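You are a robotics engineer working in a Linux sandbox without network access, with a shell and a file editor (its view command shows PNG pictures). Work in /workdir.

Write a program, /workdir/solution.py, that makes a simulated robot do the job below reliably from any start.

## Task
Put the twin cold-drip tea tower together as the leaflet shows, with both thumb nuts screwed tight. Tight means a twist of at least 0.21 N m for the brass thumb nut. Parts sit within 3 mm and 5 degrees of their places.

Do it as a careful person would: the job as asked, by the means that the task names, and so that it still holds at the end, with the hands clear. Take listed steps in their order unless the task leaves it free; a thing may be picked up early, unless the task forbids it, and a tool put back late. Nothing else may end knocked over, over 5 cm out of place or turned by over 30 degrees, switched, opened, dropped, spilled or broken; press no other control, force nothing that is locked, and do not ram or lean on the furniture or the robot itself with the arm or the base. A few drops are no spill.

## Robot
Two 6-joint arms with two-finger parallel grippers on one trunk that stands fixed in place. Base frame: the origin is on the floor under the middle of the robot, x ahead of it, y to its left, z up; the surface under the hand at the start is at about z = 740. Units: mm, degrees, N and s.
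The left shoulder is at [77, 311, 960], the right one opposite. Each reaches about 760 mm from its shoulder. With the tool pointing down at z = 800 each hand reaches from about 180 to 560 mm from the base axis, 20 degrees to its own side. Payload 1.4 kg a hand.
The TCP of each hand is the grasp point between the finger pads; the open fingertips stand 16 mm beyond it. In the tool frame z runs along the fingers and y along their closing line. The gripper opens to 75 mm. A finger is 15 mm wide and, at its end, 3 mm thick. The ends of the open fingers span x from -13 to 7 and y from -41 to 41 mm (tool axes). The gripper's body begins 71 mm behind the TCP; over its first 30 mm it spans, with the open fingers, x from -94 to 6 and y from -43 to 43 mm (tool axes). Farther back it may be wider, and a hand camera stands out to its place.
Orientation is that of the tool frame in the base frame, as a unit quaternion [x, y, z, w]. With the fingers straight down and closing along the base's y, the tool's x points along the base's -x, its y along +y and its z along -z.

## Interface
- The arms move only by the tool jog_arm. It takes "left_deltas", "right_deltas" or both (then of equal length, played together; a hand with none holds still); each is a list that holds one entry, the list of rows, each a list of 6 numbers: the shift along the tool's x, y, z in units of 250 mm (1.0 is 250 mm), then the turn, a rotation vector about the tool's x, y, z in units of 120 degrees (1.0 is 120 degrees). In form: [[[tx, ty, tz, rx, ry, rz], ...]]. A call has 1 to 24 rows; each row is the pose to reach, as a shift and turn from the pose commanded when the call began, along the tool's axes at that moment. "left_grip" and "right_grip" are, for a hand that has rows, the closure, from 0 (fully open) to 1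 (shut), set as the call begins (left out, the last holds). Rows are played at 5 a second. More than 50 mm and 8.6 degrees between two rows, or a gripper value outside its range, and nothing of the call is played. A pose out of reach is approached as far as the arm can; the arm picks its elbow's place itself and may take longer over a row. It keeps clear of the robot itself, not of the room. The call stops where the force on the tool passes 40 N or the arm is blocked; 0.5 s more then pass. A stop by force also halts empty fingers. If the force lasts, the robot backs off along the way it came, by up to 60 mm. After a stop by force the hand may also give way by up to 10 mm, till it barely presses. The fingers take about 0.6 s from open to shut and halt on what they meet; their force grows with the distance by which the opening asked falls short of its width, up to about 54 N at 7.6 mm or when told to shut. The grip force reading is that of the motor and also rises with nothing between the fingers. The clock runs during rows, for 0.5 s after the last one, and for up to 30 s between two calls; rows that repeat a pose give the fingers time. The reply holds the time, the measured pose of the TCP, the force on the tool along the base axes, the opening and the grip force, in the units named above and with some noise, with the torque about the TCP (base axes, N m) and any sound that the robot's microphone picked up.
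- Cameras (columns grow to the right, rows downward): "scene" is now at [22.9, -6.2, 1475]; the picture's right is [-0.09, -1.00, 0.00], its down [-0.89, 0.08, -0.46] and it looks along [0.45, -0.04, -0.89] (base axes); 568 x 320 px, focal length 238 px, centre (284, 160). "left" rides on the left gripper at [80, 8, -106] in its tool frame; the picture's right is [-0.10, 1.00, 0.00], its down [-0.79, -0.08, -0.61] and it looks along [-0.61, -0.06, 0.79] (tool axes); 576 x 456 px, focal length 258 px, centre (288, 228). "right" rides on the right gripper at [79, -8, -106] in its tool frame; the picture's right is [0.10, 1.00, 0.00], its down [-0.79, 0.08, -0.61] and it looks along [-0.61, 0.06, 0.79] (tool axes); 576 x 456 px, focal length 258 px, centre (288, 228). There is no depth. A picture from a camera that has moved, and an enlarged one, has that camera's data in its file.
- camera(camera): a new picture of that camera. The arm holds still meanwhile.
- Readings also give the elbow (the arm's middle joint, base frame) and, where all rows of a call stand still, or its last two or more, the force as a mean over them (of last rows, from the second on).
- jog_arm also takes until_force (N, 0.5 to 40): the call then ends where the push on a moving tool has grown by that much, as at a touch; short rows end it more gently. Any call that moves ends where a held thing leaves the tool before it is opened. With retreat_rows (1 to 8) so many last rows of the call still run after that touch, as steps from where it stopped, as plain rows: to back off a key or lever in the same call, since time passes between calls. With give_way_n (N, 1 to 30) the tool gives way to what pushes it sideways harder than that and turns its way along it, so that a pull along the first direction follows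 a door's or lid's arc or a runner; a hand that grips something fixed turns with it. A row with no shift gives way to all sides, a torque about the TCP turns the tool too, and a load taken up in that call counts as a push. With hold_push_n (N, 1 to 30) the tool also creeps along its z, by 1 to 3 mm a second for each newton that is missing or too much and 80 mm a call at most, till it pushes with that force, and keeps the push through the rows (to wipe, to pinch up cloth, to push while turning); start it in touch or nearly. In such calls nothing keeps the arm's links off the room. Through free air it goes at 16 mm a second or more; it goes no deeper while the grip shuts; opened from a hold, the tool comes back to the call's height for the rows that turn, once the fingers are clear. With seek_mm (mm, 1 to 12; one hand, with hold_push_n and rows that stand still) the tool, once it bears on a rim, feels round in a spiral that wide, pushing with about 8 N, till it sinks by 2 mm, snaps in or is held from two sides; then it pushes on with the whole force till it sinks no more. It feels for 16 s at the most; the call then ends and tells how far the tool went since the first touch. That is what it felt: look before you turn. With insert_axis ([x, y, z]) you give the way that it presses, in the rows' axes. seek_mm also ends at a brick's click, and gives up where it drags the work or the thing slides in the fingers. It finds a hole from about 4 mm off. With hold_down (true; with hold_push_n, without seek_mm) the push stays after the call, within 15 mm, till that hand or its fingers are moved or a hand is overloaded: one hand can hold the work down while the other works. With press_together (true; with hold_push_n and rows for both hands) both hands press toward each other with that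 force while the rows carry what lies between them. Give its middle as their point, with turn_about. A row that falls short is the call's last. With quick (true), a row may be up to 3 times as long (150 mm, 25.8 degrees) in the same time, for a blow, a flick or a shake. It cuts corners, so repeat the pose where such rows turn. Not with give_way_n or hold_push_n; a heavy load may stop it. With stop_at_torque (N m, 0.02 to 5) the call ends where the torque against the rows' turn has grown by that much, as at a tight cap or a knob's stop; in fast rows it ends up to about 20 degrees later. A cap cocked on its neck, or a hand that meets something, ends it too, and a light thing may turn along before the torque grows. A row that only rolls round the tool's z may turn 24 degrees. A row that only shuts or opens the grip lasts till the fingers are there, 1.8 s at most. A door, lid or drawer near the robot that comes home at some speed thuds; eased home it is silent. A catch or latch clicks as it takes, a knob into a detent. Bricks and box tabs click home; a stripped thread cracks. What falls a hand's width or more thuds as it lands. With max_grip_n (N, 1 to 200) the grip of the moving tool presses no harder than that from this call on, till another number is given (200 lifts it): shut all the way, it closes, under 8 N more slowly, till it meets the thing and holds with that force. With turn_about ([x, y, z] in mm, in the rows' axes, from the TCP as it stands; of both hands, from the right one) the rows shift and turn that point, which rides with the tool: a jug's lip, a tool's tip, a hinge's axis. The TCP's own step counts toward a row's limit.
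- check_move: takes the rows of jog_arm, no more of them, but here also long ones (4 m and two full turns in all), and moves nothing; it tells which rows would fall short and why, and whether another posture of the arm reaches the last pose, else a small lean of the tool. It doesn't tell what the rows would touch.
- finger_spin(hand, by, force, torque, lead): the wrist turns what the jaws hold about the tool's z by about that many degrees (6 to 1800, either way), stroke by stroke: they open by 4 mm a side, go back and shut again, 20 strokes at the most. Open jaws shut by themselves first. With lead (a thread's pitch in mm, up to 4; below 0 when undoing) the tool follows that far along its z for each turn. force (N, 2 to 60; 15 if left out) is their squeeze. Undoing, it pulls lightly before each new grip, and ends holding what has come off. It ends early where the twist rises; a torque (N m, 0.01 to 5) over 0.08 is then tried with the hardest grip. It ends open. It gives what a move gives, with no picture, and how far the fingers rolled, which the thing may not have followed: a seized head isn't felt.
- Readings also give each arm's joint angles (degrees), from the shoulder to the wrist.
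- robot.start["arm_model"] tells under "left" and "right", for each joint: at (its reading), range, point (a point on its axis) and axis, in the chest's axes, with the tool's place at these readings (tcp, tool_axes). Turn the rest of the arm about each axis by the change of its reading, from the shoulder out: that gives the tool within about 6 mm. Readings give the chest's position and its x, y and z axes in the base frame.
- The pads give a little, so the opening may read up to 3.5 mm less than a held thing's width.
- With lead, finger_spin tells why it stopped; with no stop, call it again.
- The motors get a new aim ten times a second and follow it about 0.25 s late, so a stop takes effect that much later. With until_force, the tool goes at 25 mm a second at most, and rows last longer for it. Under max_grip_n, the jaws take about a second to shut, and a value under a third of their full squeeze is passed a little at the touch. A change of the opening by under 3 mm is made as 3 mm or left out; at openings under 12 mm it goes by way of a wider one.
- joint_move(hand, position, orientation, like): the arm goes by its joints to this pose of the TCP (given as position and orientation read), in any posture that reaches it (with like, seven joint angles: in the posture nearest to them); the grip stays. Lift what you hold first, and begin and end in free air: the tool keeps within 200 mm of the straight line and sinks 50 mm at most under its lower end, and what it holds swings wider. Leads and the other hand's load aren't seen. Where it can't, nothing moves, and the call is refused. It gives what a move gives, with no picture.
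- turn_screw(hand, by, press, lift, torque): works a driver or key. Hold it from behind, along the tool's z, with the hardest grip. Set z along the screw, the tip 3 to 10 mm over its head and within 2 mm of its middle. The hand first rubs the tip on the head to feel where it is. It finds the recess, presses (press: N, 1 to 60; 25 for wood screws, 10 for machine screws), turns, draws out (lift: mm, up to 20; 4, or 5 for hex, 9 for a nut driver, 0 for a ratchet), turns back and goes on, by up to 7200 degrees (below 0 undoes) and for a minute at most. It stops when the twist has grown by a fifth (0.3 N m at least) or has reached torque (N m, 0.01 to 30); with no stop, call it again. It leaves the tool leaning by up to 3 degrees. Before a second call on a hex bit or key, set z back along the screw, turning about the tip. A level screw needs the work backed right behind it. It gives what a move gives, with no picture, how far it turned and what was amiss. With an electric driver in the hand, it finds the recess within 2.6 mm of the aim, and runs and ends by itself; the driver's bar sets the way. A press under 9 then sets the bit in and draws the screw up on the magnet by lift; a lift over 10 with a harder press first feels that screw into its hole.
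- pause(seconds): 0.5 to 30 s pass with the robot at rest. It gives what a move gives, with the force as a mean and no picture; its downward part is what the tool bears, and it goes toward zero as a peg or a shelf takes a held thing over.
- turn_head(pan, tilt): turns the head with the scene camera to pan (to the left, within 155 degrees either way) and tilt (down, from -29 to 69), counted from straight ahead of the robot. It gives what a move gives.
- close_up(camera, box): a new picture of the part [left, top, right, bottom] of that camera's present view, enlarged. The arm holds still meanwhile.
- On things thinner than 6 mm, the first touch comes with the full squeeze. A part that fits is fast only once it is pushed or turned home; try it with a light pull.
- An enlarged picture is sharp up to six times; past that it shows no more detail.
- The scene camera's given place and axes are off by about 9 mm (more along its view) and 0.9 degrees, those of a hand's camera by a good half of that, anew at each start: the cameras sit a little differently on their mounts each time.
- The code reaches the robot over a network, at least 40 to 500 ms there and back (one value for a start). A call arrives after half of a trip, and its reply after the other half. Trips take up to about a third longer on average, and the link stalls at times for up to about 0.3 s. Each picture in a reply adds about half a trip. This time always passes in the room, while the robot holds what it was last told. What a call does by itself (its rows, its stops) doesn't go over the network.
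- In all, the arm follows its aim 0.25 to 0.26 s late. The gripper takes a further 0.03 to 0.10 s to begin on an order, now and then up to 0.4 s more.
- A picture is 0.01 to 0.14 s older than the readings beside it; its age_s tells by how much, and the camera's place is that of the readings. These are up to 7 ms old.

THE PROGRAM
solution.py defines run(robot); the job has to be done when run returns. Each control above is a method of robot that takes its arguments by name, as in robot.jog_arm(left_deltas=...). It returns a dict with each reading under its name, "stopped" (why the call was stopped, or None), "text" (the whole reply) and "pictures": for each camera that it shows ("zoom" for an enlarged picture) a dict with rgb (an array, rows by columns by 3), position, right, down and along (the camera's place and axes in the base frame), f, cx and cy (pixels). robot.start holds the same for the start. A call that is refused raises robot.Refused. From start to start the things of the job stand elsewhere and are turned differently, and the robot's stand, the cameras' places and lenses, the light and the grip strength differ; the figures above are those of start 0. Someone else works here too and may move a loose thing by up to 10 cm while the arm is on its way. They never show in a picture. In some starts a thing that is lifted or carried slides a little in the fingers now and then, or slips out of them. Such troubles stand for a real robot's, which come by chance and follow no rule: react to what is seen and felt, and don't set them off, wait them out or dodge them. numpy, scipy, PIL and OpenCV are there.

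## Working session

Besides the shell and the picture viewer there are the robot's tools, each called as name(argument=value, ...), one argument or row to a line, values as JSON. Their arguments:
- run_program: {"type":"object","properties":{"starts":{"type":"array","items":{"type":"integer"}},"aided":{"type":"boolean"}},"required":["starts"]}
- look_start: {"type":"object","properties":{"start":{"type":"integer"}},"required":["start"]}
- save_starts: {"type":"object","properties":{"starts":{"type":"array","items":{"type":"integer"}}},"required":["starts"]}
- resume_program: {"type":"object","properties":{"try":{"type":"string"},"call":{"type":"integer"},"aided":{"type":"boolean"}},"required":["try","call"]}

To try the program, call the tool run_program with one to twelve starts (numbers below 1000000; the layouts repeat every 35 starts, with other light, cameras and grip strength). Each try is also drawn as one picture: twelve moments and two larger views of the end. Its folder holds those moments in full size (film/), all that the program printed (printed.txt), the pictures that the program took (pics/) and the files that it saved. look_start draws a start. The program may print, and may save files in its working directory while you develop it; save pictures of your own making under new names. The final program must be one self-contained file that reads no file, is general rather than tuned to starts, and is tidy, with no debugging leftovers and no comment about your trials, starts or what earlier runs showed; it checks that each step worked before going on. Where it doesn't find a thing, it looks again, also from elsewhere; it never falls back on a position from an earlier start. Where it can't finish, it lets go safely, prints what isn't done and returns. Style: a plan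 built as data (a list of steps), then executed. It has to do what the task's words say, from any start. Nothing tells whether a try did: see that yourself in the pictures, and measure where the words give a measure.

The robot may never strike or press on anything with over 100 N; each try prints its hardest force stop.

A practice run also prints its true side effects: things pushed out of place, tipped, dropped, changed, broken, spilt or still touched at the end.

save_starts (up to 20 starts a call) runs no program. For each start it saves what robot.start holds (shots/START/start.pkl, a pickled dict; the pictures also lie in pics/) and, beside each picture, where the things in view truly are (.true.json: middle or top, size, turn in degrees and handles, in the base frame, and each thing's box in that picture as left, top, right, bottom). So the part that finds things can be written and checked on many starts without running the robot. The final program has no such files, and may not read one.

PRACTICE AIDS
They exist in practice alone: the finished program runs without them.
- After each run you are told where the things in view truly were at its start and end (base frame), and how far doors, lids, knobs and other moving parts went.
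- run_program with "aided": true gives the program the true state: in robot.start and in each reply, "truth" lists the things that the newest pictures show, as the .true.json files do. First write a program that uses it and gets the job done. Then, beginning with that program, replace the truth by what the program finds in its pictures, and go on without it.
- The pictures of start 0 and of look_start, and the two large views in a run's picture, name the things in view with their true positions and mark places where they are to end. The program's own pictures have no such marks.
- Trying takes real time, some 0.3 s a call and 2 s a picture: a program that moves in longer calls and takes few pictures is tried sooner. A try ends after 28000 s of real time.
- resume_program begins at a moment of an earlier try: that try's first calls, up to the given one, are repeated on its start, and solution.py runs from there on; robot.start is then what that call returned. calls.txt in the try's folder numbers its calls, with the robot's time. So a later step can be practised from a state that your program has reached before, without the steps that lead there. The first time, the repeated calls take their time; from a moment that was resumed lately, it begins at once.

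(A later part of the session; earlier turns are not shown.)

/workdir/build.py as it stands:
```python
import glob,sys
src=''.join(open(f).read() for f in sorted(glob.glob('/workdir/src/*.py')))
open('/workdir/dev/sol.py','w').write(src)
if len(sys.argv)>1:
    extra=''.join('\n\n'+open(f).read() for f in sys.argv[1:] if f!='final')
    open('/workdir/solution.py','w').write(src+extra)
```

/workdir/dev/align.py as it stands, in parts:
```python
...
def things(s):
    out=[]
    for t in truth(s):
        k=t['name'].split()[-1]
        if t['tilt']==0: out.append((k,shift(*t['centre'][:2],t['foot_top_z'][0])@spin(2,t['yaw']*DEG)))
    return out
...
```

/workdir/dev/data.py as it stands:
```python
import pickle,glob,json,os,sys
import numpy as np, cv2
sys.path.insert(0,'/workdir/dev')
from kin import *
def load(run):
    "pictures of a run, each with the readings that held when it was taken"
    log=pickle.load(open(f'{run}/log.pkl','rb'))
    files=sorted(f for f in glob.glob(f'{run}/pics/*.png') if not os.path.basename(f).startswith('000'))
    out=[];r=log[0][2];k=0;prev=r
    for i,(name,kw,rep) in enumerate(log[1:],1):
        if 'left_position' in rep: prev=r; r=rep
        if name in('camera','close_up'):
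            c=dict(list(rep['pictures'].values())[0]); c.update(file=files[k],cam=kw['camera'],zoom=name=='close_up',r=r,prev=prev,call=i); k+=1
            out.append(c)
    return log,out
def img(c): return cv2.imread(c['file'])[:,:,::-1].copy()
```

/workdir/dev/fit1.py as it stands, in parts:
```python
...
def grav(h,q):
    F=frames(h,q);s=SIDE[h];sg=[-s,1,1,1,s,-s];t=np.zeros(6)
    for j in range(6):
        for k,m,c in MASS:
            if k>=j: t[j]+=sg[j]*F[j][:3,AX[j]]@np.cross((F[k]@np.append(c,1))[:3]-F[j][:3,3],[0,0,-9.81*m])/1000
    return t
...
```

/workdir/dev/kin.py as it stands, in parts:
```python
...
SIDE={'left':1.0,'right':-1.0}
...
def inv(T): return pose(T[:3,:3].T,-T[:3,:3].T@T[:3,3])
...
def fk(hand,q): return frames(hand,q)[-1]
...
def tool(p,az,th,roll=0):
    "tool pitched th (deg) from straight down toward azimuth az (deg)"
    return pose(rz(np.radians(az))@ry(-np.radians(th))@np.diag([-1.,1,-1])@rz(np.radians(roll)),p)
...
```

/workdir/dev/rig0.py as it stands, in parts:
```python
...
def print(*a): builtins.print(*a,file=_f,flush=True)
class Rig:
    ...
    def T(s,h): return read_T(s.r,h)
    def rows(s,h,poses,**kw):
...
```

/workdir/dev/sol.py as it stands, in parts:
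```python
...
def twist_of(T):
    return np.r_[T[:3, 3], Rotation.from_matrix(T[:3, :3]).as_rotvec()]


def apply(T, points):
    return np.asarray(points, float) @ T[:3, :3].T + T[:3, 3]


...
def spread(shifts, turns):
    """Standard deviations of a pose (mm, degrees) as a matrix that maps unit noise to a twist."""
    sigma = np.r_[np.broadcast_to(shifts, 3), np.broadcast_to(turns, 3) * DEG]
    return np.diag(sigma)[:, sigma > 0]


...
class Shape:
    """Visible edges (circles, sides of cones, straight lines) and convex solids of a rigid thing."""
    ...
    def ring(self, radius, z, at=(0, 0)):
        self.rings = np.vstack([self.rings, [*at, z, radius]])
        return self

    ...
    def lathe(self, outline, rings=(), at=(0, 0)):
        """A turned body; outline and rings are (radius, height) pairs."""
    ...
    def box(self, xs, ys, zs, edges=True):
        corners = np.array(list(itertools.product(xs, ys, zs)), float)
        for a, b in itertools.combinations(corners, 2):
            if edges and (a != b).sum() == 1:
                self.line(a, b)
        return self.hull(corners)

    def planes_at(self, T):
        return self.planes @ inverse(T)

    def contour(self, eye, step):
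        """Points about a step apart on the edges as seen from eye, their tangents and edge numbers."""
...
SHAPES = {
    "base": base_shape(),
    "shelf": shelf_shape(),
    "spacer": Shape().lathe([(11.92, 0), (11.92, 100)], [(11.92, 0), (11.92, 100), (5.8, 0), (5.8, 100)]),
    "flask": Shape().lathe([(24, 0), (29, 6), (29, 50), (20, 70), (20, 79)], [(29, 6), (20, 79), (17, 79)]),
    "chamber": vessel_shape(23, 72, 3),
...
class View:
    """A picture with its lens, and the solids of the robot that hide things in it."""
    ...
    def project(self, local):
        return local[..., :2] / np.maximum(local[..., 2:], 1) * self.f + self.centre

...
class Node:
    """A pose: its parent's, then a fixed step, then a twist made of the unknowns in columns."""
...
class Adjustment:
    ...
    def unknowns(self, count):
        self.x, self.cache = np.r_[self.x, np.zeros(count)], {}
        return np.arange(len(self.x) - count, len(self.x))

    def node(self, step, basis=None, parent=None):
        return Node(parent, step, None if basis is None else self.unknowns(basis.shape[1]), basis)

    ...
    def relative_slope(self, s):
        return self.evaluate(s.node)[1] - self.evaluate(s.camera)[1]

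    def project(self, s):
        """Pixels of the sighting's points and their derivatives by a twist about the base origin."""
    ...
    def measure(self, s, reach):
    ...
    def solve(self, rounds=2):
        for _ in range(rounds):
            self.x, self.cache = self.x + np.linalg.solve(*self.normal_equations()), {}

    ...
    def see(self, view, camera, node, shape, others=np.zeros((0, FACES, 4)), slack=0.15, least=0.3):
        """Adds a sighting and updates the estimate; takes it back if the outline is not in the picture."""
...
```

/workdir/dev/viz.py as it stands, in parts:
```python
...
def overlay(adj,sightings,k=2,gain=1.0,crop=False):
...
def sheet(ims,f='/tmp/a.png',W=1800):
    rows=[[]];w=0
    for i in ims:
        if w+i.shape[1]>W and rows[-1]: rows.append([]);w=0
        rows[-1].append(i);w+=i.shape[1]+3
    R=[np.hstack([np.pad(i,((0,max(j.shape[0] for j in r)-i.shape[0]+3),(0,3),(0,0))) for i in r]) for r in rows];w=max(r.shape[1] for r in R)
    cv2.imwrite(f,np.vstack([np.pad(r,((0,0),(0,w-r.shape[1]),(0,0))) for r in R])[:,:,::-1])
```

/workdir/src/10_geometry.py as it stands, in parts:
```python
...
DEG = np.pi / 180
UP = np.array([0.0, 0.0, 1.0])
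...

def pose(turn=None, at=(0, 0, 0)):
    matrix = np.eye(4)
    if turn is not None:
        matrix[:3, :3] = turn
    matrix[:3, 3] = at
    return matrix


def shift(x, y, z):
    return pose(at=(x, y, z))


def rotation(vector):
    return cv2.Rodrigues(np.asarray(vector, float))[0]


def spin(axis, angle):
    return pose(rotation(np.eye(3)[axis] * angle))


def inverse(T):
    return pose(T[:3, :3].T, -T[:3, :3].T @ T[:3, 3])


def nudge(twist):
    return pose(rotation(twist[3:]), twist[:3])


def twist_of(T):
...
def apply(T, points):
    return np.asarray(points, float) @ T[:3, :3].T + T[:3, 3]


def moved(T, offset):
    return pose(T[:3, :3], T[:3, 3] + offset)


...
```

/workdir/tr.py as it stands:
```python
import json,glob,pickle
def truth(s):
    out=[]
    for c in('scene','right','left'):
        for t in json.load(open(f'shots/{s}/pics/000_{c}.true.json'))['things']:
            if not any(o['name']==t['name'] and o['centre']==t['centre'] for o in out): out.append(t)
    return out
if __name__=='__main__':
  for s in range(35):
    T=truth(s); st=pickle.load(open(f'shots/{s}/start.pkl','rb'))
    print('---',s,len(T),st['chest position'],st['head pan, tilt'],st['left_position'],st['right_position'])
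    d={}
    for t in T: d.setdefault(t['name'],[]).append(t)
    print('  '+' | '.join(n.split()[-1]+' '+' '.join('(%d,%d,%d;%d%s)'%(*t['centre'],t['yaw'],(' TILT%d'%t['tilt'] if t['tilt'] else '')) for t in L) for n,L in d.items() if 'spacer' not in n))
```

View /tmp/a.png

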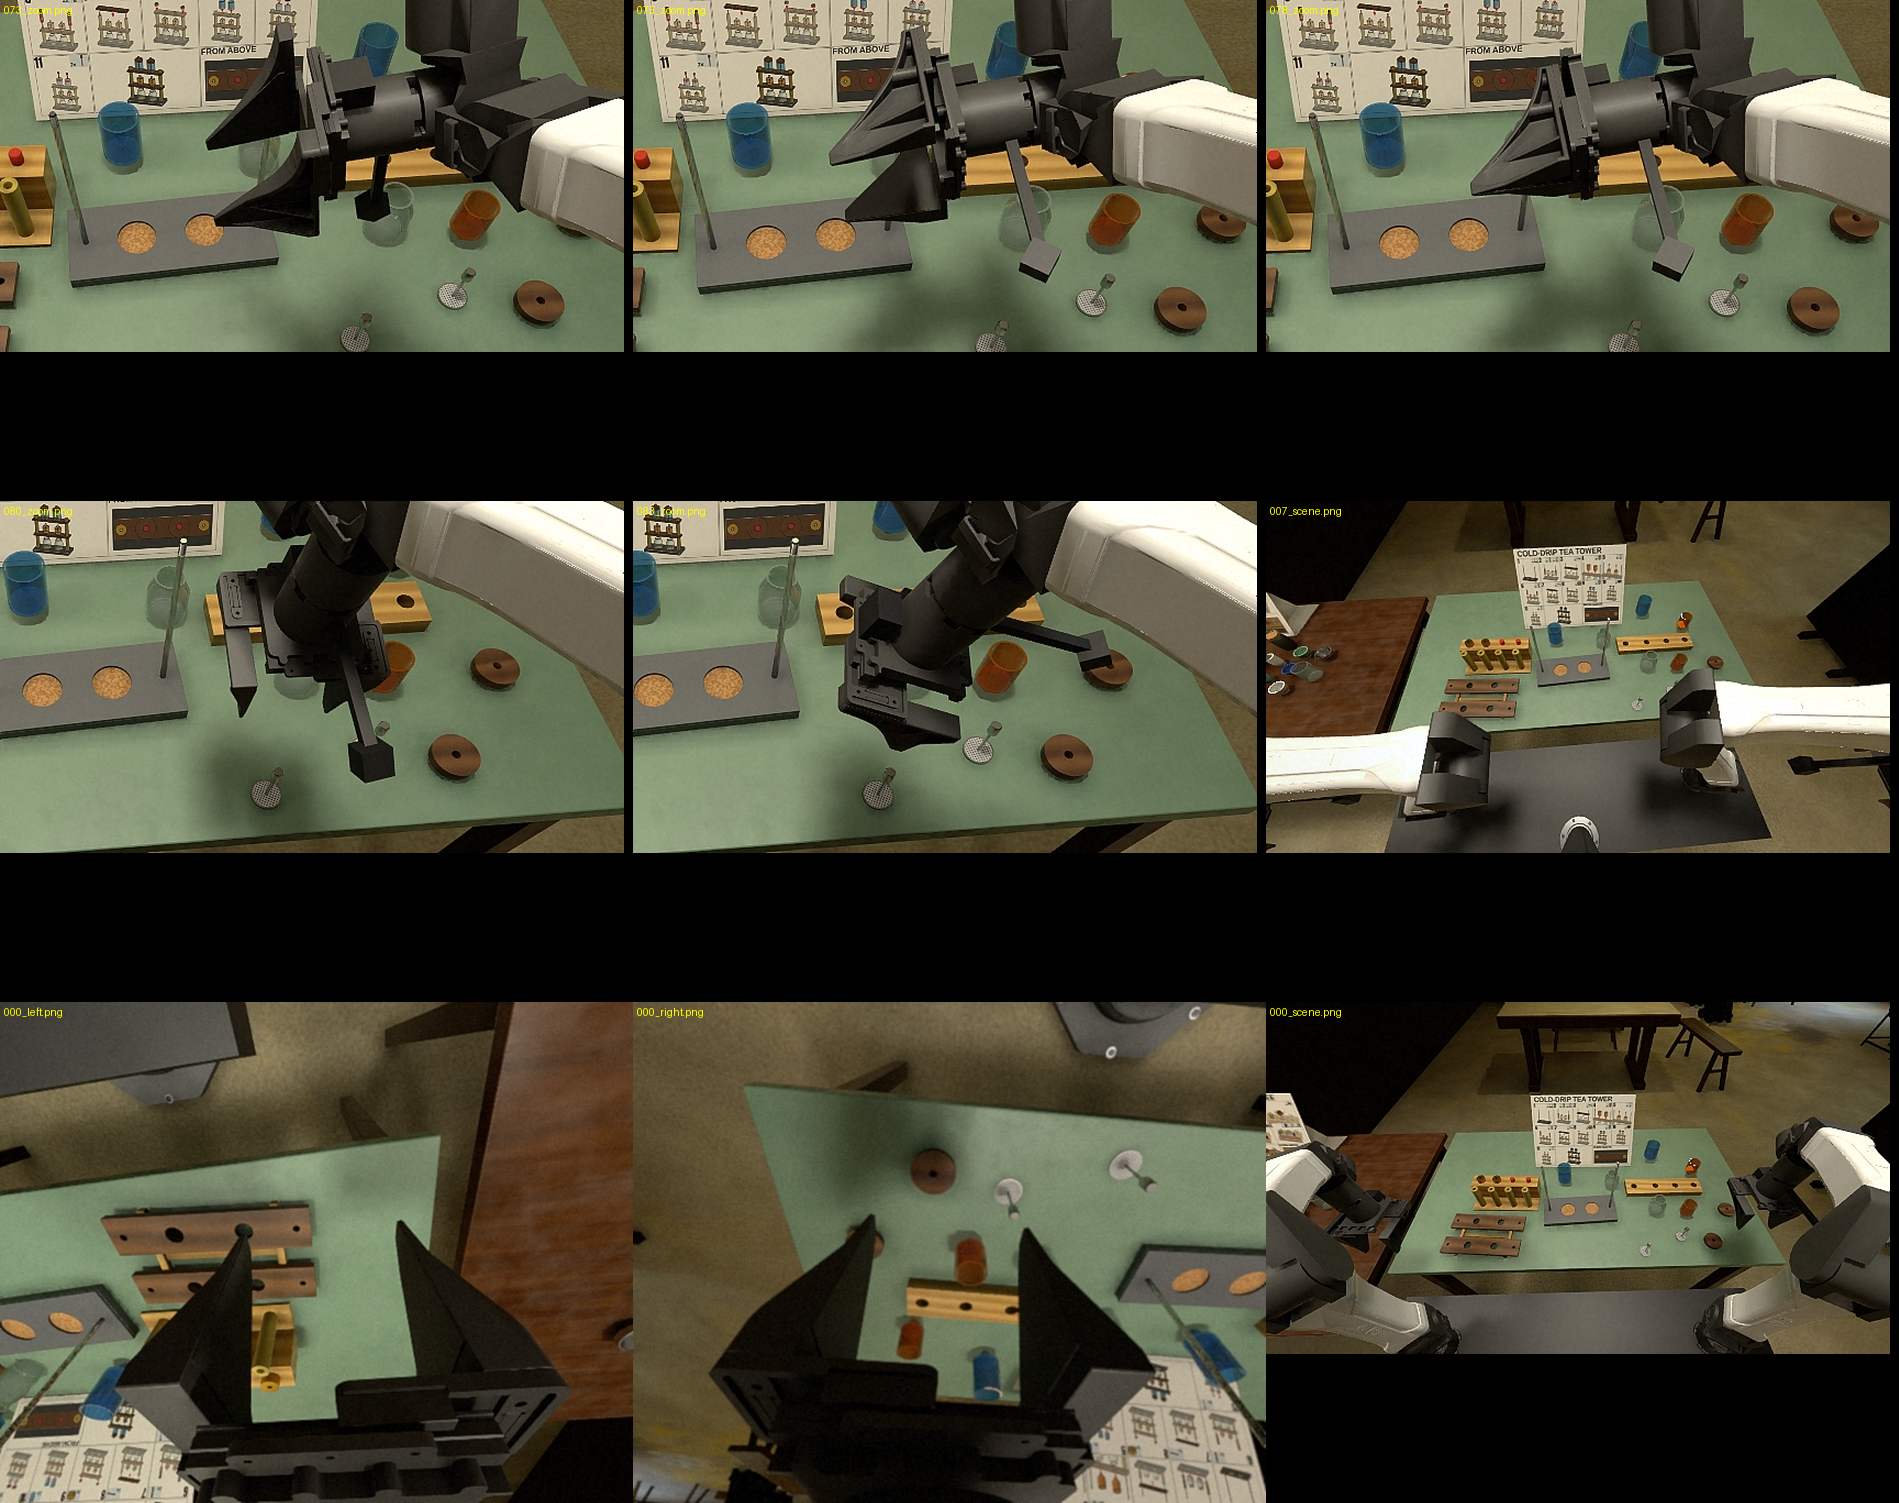

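```bash
cd /workdir; python3 - <<'E'
import re
s=open('src/10_geometry.py').read()
s=s.replace('''def pose(turn=None, at=(0, 0, 0)):
    matrix = np.eye(4)
    if turn is not None:
        matrix[:3, :3] = turn
    matrix[:3, 3] = at
    return matrix
''','''def pose(turn=np.eye(3), at=(0, 0, 0)):
    matrix = np.zeros(np.broadcast_shapes(np.shape(turn)[:-2], np.shape(at)[:-1]) + (4, 4))
    matrix[..., :3, :3], matrix[..., :3, 3], matrix[..., 3, 3] = turn, at, 1
    return matrix
''')
s=s.replace('''def spin(axis, angle):
    return pose(rotation(np.eye(3)[axis] * angle))


def inverse(T):
    return pose(T[:3, :3].T, -T[:3, :3].T @ T[:3, 3])
''','''def spin(axis, angle):
    matrix, a, b = np.zeros(np.shape(angle) + (4, 4)), (axis + 1) % 3, (axis + 2) % 3
    matrix[..., axis, axis] = matrix[..., 3, 3] = 1
    matrix[..., a, a] = matrix[..., b, b] = np.cos(angle)
    matrix[..., b, a], matrix[..., a, b] = np.sin(angle), -np.sin(angle)
    return matrix


def inverse(T):
    back = np.swapaxes(T[..., :3, :3], -1, -2)
    return pose(back, -(back @ T[..., :3, 3:])[..., 0])
''')
s=s.replace('''    return np.asarray(points, float) @ T[:3, :3].T + T[:3, 3]
''','''    return np.asarray(points, float) @ np.swapaxes(T[..., :3, :3], -1, -2) + (T[:3, 3] if T.ndim == 2 else T[..., None, :3, 3])
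''')
s=s.replace('''    return pose(T[:3, :3], T[:3, 3] + offset)''','''    return pose(T[..., :3, :3], T[..., :3, 3] + offset)''')
open('src/10_geometry.py','w').write(s)
E
cat > src/40_arm.py <<'E'


# ---------------------------------------------------------------------------- the arms

LIMITS = np.array([[-148, -88, 2, -88, 2, -118], [173, 118, 175, 88, 178, 118]]) * DEG
AXES = (2, 1, 1, 1, 2, 0)
STRAIGHT = np.array([0, 0, 90, 0, 90, 0]) * DEG
FLANGE = shift(166.3, 0, -44) @ spin(1, 90 * DEG)
MASSES = np.array([0, 1.47, 0.98, 0.47, 0.4, 0.7])
MASS_CENTRES = np.array([(0, 0, 0), (0, 0, 132), (122, 0, 54), (55, 0, 0), (35, 0, 0), (80, 0, 0)])
FLEX = np.array([0, 0.04, 0.08, 0.2, 0.5, 0]) * DEG
SLOP = np.array([0, 0.05, 0, 0.08, 0.05, 0]) * DEG
PLAY = np.array([0.115, 0, 0, 0.015, 0.035, 0.04]) * DEG


class Linkage:
    """Kinematics of one arm as its motors count, and the calibrated way from there to the true pose."""

    def __init__(self, side):
        self.links = pose(at=[(60, 300 * side, 960), (20, 0, 0), (0, 0, 264), (245, 0, 60), (74, 0, 0), (0, 0, 0)])
        self.side, self.signs = side, np.array([-side, 1, 1, 1, side, -side])
        self.trunk, self.offsets, self.flex = np.eye(4), np.zeros(6), FLEX.copy()

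    def steps(self, q):
        angles = (q - STRAIGHT) * self.signs
        return [self.links[j] @ spin(AXES[j], angles[..., j]) for j in range(6)]

    def frames(self, q):
        """Poses of the six links and the tool."""
        return np.stack(list(itertools.accumulate(self.steps(q) + [FLANGE], np.matmul)), -3)

    def forward(self, q):
        return self.frames(q)[..., 6, :, :]

    def backward(self, T):
        """Joint angles for tool poses; not a number where a pose is out of reach."""
        wrist = (T @ inverse(FLANGE))
        x, y, z = np.moveaxis(wrist[..., :3, 3] - self.links[0, :3, 3], -1, 0)
        azimuth = np.arctan2(y, x)
        M = spin(2, -azimuth) @ wrist
        pitch = np.arctan2(-M[..., 2, 0], M[..., 0, 0])
        yaw, roll = np.arcsin(np.clip(M[..., 1, 0], -1, 1)), np.arctan2(-M[..., 1, 2], M[..., 1, 1])
        out, up = np.hypot(x, y) - 20 - 74 * np.cos(pitch), z + 74 * np.sin(pitch)
        upper, fore, span = 264, np.hypot(245, 60), np.hypot(out, up)
        with np.errstate(invalid="ignore", divide="ignore"):
            shoulder = np.arctan2(out, up) - np.arccos((upper ** 2 + span ** 2 - fore ** 2) / (2 * upper * span))
            elbow = np.pi + np.arctan2(60, 245) - np.arccos((upper ** 2 + fore ** 2 - span ** 2) / (2 * upper * fore))
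        return np.stack([-self.side * azimuth, shoulder, elbow, pitch - shoulder - elbow + np.pi / 2,
                         np.pi / 2 + self.side * yaw, -self.side * roll], -1)

    def weight_torques(self, q):
        frames = self.frames(q)[..., :6, :3, :]
        centres = (frames @ np.c_[MASS_CENTRES, np.ones(6)][..., None])[..., 0]
        beyond = np.triu(np.ones((6, 6))) * MASSES
        levers = beyond @ centres - beyond.sum(1)[:, None] * frames[..., 3]
        axes = (frames[..., :3] @ np.eye(3)[list(AXES)][..., None])[..., 0] * self.signs[:, None]
        return (axes * np.cross(levers, -9.81e-3 * UP)).sum(-1)

    def true_angles(self, q, drift=0):
        torques = self.weight_torques(q)
        return q + self.offsets + self.flex * torques + SLOP * np.tanh(torques / 0.05) - PLAY * drift

    def true_frames(self, q, drift=0):
        return self.trunk @ self.frames(self.true_angles(q, drift))

    def angles_for(self, T):
        """The motor angles that bring the tool truly to these poses."""
        wanted = self.backward(inverse(self.trunk) @ T)
        return 2 * wanted - self.offsets - self.true_angles(wanted - self.offsets)


def leeway(q):
    """Degrees to the nearest joint limit."""
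    return np.nan_to_num(np.minimum(q - LIMITS[0], LIMITS[1] - q).min(-1) / DEG, nan=-99)
E
python3 build.py; cat > t.py <<'E'
import sys,pickle,time;sys.path.insert(0,'dev')
import sol,kin,numpy as np
from fit1 import grav
np.set_printoptions(precision=3,suppress=True,linewidth=170)
for h,s in kin.SIDE.items():
    L=sol.Linkage(s);q=np.array([.2,.3,1.4,.5,1.2,.4]);L.offsets[:]=.02
    print(abs(L.forward(q)-kin.fk(h,q)).max(),L.backward(L.forward(q))-q,L.weight_torques(q)-grav(h,q),L.angles_for(L.true_frames(q)[6])-q)
    Q=q+np.random.randn(200,6)*.1;t=time.time();print(abs(L.angles_for(L.true_frames(Q)[:,6])-Q).max(0),time.time()-t)
for s in(9,11,17):print('Ttrue' in pickle.load(open(f'runs/005_start{s}/sfm.pkl','rb')))
E
python3 t.py
```

```text
2.7755575615628914e-17 [-0.  0.  0. -0.  0.  0.] [ 0. -0.  0.  0.  0. -0.] [-0. -0.  0.  0. -0. -0.]
[0. 0. 0. 0. 0. 0.] 0.0015399456024169922
2.7755575615628914e-17 [-0.  0.  0. -0.  0.  0.] [ 0. -0.  0.  0.  0. -0.] [-0. -0.  0.  0. -0. -0.]
[0. 0. 0. 0. 0. 0.] 0.001239776611328125
False
True
False
```

```bash
cd /workdir; cat > dev/dims.py <<'E'
# adjustment with free shape dimensions
import sys,pickle,time;sys.path[:0]=['/workdir/dev','/workdir']
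from sol import *
from viz import *
from data import img,load
np.set_printoptions(precision=2,suppress=True,linewidth=170)
class Dims(Adjustment):
    def __init__(s,models):
        super().__init__();s.models={}
        for k,(fn,par) in models.items():
            s.models[k]=(fn,par,s.unknowns(len(par)))
        s.rebuild()
    def values(s,k,d=None):
        fn,par,c=s.models[k];return {n:v+sd*s.x[i]+(0.01 if d==i else 0) for (n,(v,sd)),i in zip(par.items(),c)}
    def rebuild(s):
        s.shapes={k:m[0](**s.values(k)) for k,m in s.models.items()}
        s.pert={k:[m[0](**s.values(k,i)) for i in m[2]] for k,m in s.models.items()}
        for k,sh in s.shapes.items(): sh.kind=k
        for g in s.sightings:
            if hasattr(g.shape,'kind'): g.shape=s.shapes[g.shape.kind]
    def dims(s,rounds=4,reach=3):
        for _ in range(rounds):
            extra=[]
            for g in s.sightings: s.measure(g,reach)
            H,b=np.eye(len(s.x)),-s.x
            for g in s.sightings:
                if not g.used: continue
                px,sl=s.project(g);miss=((g.targets-px)*g.normals).sum(1);rows=np.einsum('ij,ijk->ik',g.normals,sl);J=rows@s.relative_slope(g)
                if hasattr(g.shape,'kind'):
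                    T=s.pose(g.node);eye=apply(inverse(T),s.pose(g.camera)[:3,3]);P=g.shape.contour(eye,5/g.scale)[0]
                    idx=np.linalg.norm(g.points[:,None]-P,axis=2).argmin(1);fn,par,c=s.models[g.shape.kind]
                    for i,sh,(v,sd) in zip(c,s.pert[g.shape.kind],par.values()):
                        Q=sh.contour(eye,5/g.scale)[0]
                        if len(Q)==len(P):
                            d=(Q-P)[idx]/.01
                            if abs(d).max()<20: J[:,i]+=sd*(rows[:,:3]*(d@T[:3,:3].T)).sum(1)
                tr=g.clear**2/(1+(miss/g.tolerance)**2)**2;w=tr/(.16+(.04+(.05*g.scale)**2)*np.bincount(g.edges,tr)[g.edges])
                H+=J.T*w@J;b=b+J.T*w@miss
            s.x=s.x+np.linalg.solve(H,b);s.cache={};s.rebuild()
        C=np.sqrt(np.diag(np.linalg.inv(H)))
        for k,(fn,par,c) in s.models.items(): print(k,' '.join('%s=%.2f(%.2f)'%(n,v,C[i]*par[n][1]) for (n,v),i in zip(s.values(k).items(),c)))
E
cat > dev/dims1.py <<'E'
from dims import *
from align import things
def base(slab,rx,rr,sx,sr,L,W,dep):
    sh=Shape().box((-L,L),(-W,W),(0,slab))
    for side in(-1,1):
        sh.lathe([(rr,slab),(rr,244),(4.2,244),(4.2,262),(3.2,264)],[(3.2,264)],(side*rx,0));sh.ring(sr,slab,(side*sx,0))
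    return sh
def shelf(rx,rr,sx,sr,L,W):
    sh=Shape().box((-L,L),(-W,W),(0,12))
    for side,z in itertools.product((-1,1),(0,12)): sh.ring(rr,z,(side*rx,0)).ring(sr,z,(side*sx,0))
    return sh
def spacer(r,b): return Shape().lathe([(r,0),(r,100)],[(r,0),(r,100),(b,0),(b,100)])
for s in (11,9,17):
    run=f'/workdir/runs/005_start{s}';S=pickle.load(open(run+'/sfm.pkl','rb'));TH=things(s)
    adj=Dims({'base':(base,dict(slab=(15.5,2),rx=(111,3),rr=(4.5,1),sx=(44,3),sr=(25,2),L=(135,.3),W=(55,.3),dep=(3,1))),'shelf':(shelf,dict(rx=(111,3),rr=(5.3,1),sx=(44,3),sr=(12,1),L=(130,.3),W=(28,.3))),'spacer':(spacer,dict(r=(11.9,.5),b=(5.8,1)))})
    root=adj.node(shift(400,0,800),spread(6,.8));sc=adj.unknowns(1)
    nodes=[(k,adj.node(T,spread((.3,.3,0),(0,0,.3)))) for k,T in TH if k in('base','shelf','spacer')];ims=[];cams={}
    for i in range(0,len(S['T']),2):
        T=shift(-400,0,-800)@S.get('Ttrue',S['T'])[i];p=S['pics'][i]
        if S['n'][i]<80: continue
        cam=adj.node(pose(T[:3,:3]),spread(.4,.05),Node(root,pose(at=T[:3,3]),sc,np.r_[T[:3,3]*.01,0,0,0][:,None]))
        v=View(img(p),p['f'],(p['cx'],p['cy']))
        L=[adj.see(v,cam,n,adj.shapes[k],np.vstack([(adj.shapes if a in adj.shapes else SHAPES)[a].planes_at(b) for a,b in TH])) for k,n in nodes]
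        if i%12==0: ims.append(L)
    adj.dims(6);adj.dims(3,2);print('root',twist_of(shift(-400,0,-800)@adj.pose(root))/[1,1,1,DEG,DEG,DEG],'scale',adj.x[sc],len(adj.sightings),np.median([g.quality for g in adj.sightings]))
    R=adj.pose(root);k=1+adj.x[sc][0]*.01
    S['Xtrue']=apply(R,(S.get('Xtrue',S['X'])-[400,0,800])*k);S['Ttrue']=[R@pose(T[:3,:3],(T[:3,3]-[400,0,800])*k) for T in S.get('Ttrue',S['T'])];pickle.dump(S,open(run+'/sfm.pkl','wb'))
    if s==11: sheet([overlay(adj,L,1.5)[:450] for L in ims])
E
cd dev; time python3 dims1.py
```

```text
Traceback (most recent call last):
  File "/workdir/dev/dims1.py", line 14, in <module>
    run=f'/workdir/runs/005_start{s}';S=pickle.load(open(run+'/sfm.pkl','rb'));TH=things(s)
                                                                                  ~~~~~~^^^
  File "/workdir/dev/align.py", line 10, in things
    for t in truth(s):
             ~~~~~^^^
  File "/workdir/tr.py", line 5, in truth
    for t in json.load(open(f'shots/{s}/pics/000_{c}.true.json'))['things']:
                       ~~~~^^^^^^^^^^^^^^^^^^^^^^^^^^^^^^^^^^^^^
FileNotFoundError: [Errno 2] No such file or directory: 'shots/11/pics/000_scene.true.json'

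real	0m0.419s
user	0m0.524s
sys	0m0.072s
```

View /tmp/a.png

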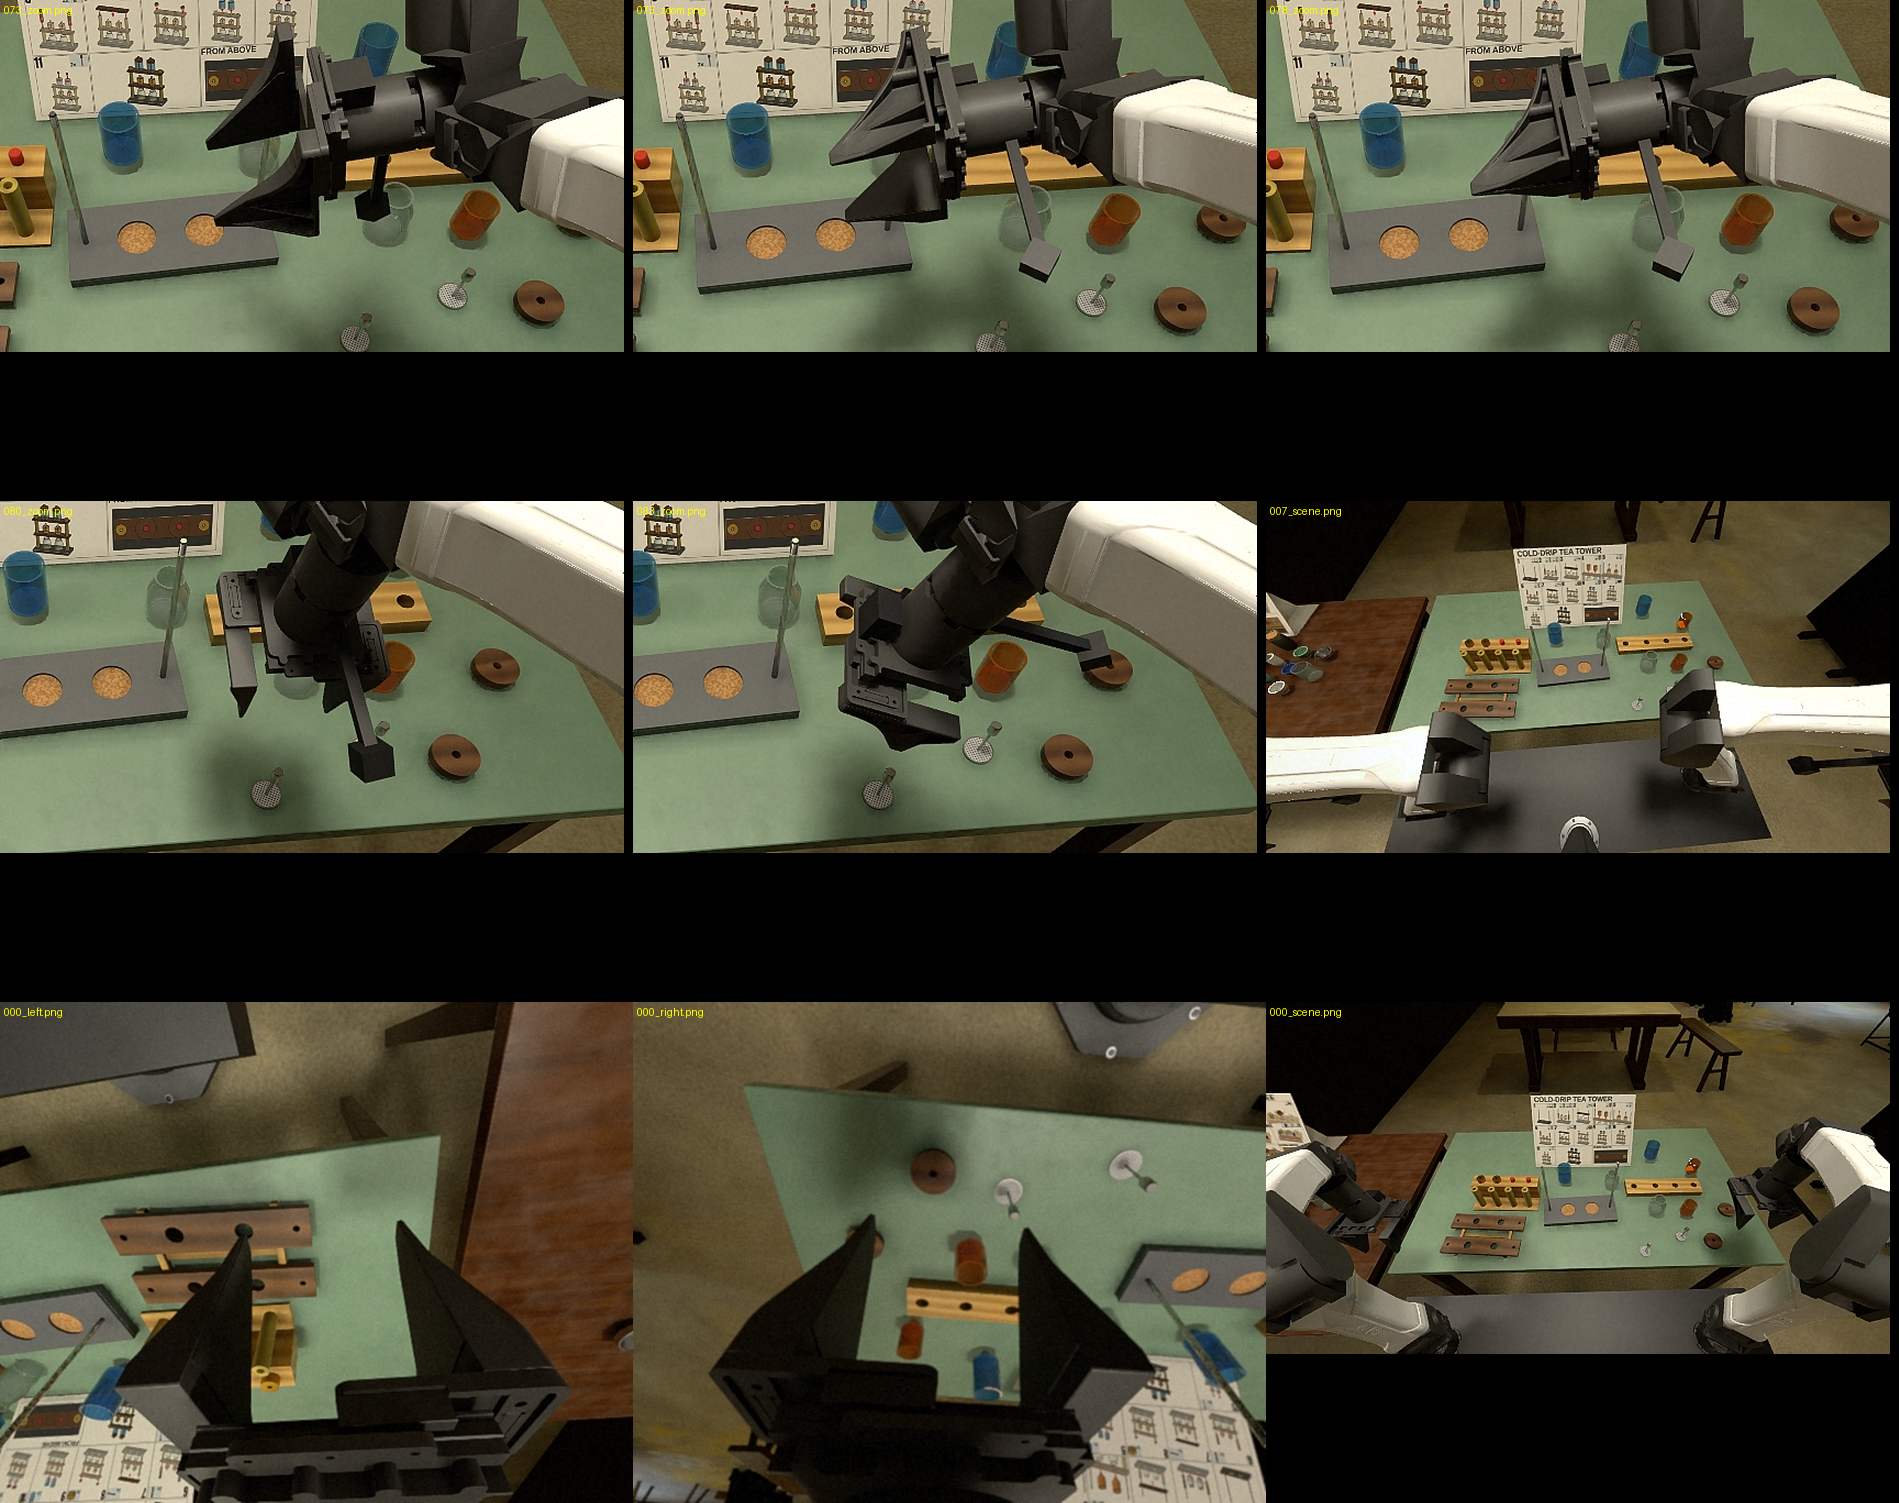

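```bash
cd /workdir; sed -i "s#f'shots/#f'/workdir/shots/#" tr.py; time python3 dev/dims1.py
```

```text
base slab=19.79(0.08) rx=112.43(0.07) rr=3.89(0.06) sx=44.99(0.09) sr=25.32(0.06) L=135.31(0.07) W=55.01(0.05) dep=3.00(1.00)
shelf rx=112.49(0.11) rr=4.20(0.06) sx=45.20(0.09) sr=11.23(0.06) L=130.50(0.08) W=27.95(0.04)
spacer r=11.88(0.02) b=5.21(0.05)
base slab=19.94(0.08) rx=112.74(0.08) rr=3.77(0.06) sx=45.15(0.09) sr=25.64(0.06) L=135.46(0.07) W=55.06(0.05) dep=3.00(1.00)
shelf rx=112.42(0.11) rr=4.18(0.06) sx=45.23(0.09) sr=11.21(0.06) L=130.48(0.09) W=27.94(0.04)
spacer r=11.92(0.03) b=5.14(0.06)
root [-1.12 -2.11  3.61 -0.59 -0.24 -0.07] scale [1.07] 177 0.74163711078318
base slab=18.70(0.10) rx=110.95(0.07) rr=3.46(0.05) sx=44.43(0.09) sr=25.21(0.06) L=133.77(0.07) W=54.43(0.06) dep=3.00(1.00)
shelf rx=111.00(0.14) rr=3.95(0.07) sx=44.47(0.13) sr=10.99(0.08) L=128.56(0.12) W=27.41(0.05)
spacer r=11.50(0.04) b=5.99(0.08)
base slab=18.90(0.10) rx=111.37(0.07) rr=3.39(0.05) sx=44.64(0.10) sr=25.40(0.07) L=134.26(0.08) W=54.56(0.06) dep=3.00(1.00)
shelf rx=111.29(0.14) rr=4.09(0.08) sx=44.73(0.13) sr=10.95(0.08) L=129.06(0.12) W=27.53(0.05)
spacer r=11.46(0.04) b=6.21(0.09)
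root [ 7.58  1.28  1.46  0.14 -1.53  0.91] scale [0.53] 156 0.6509779960824088
base slab=20.02(0.08) rx=112.14(0.10) rr=3.81(0.07) sx=44.99(0.09) sr=25.49(0.06) L=135.07(0.07) W=54.83(0.05) dep=3.00(1.00)
shelf rx=112.48(0.11) rr=4.15(0.06) sx=45.40(0.11) sr=11.14(0.07) L=130.36(0.09) W=27.92(0.04)
spacer r=11.84(0.02) b=5.20(0.05)
base slab=20.10(0.08) rx=112.44(0.10) rr=3.81(0.07) sx=45.15(0.09) sr=25.65(0.06) L=135.34(0.07) W=54.94(0.05) dep=3.00(1.00)
shelf rx=112.58(0.12) rr=4.15(0.06) sx=45.47(0.11) sr=11.12(0.08) L=130.48(0.10) W=27.95(0.04)
spacer r=11.87(0.02) b=5.18(0.05)
root [-1.13 -3.69  3.9  -0.07 -0.71 -1.01] scale [-0.26] 157 0.7774810938396948
real	1m24.285s
user	2m12.742s
sys	0m0.323s
```

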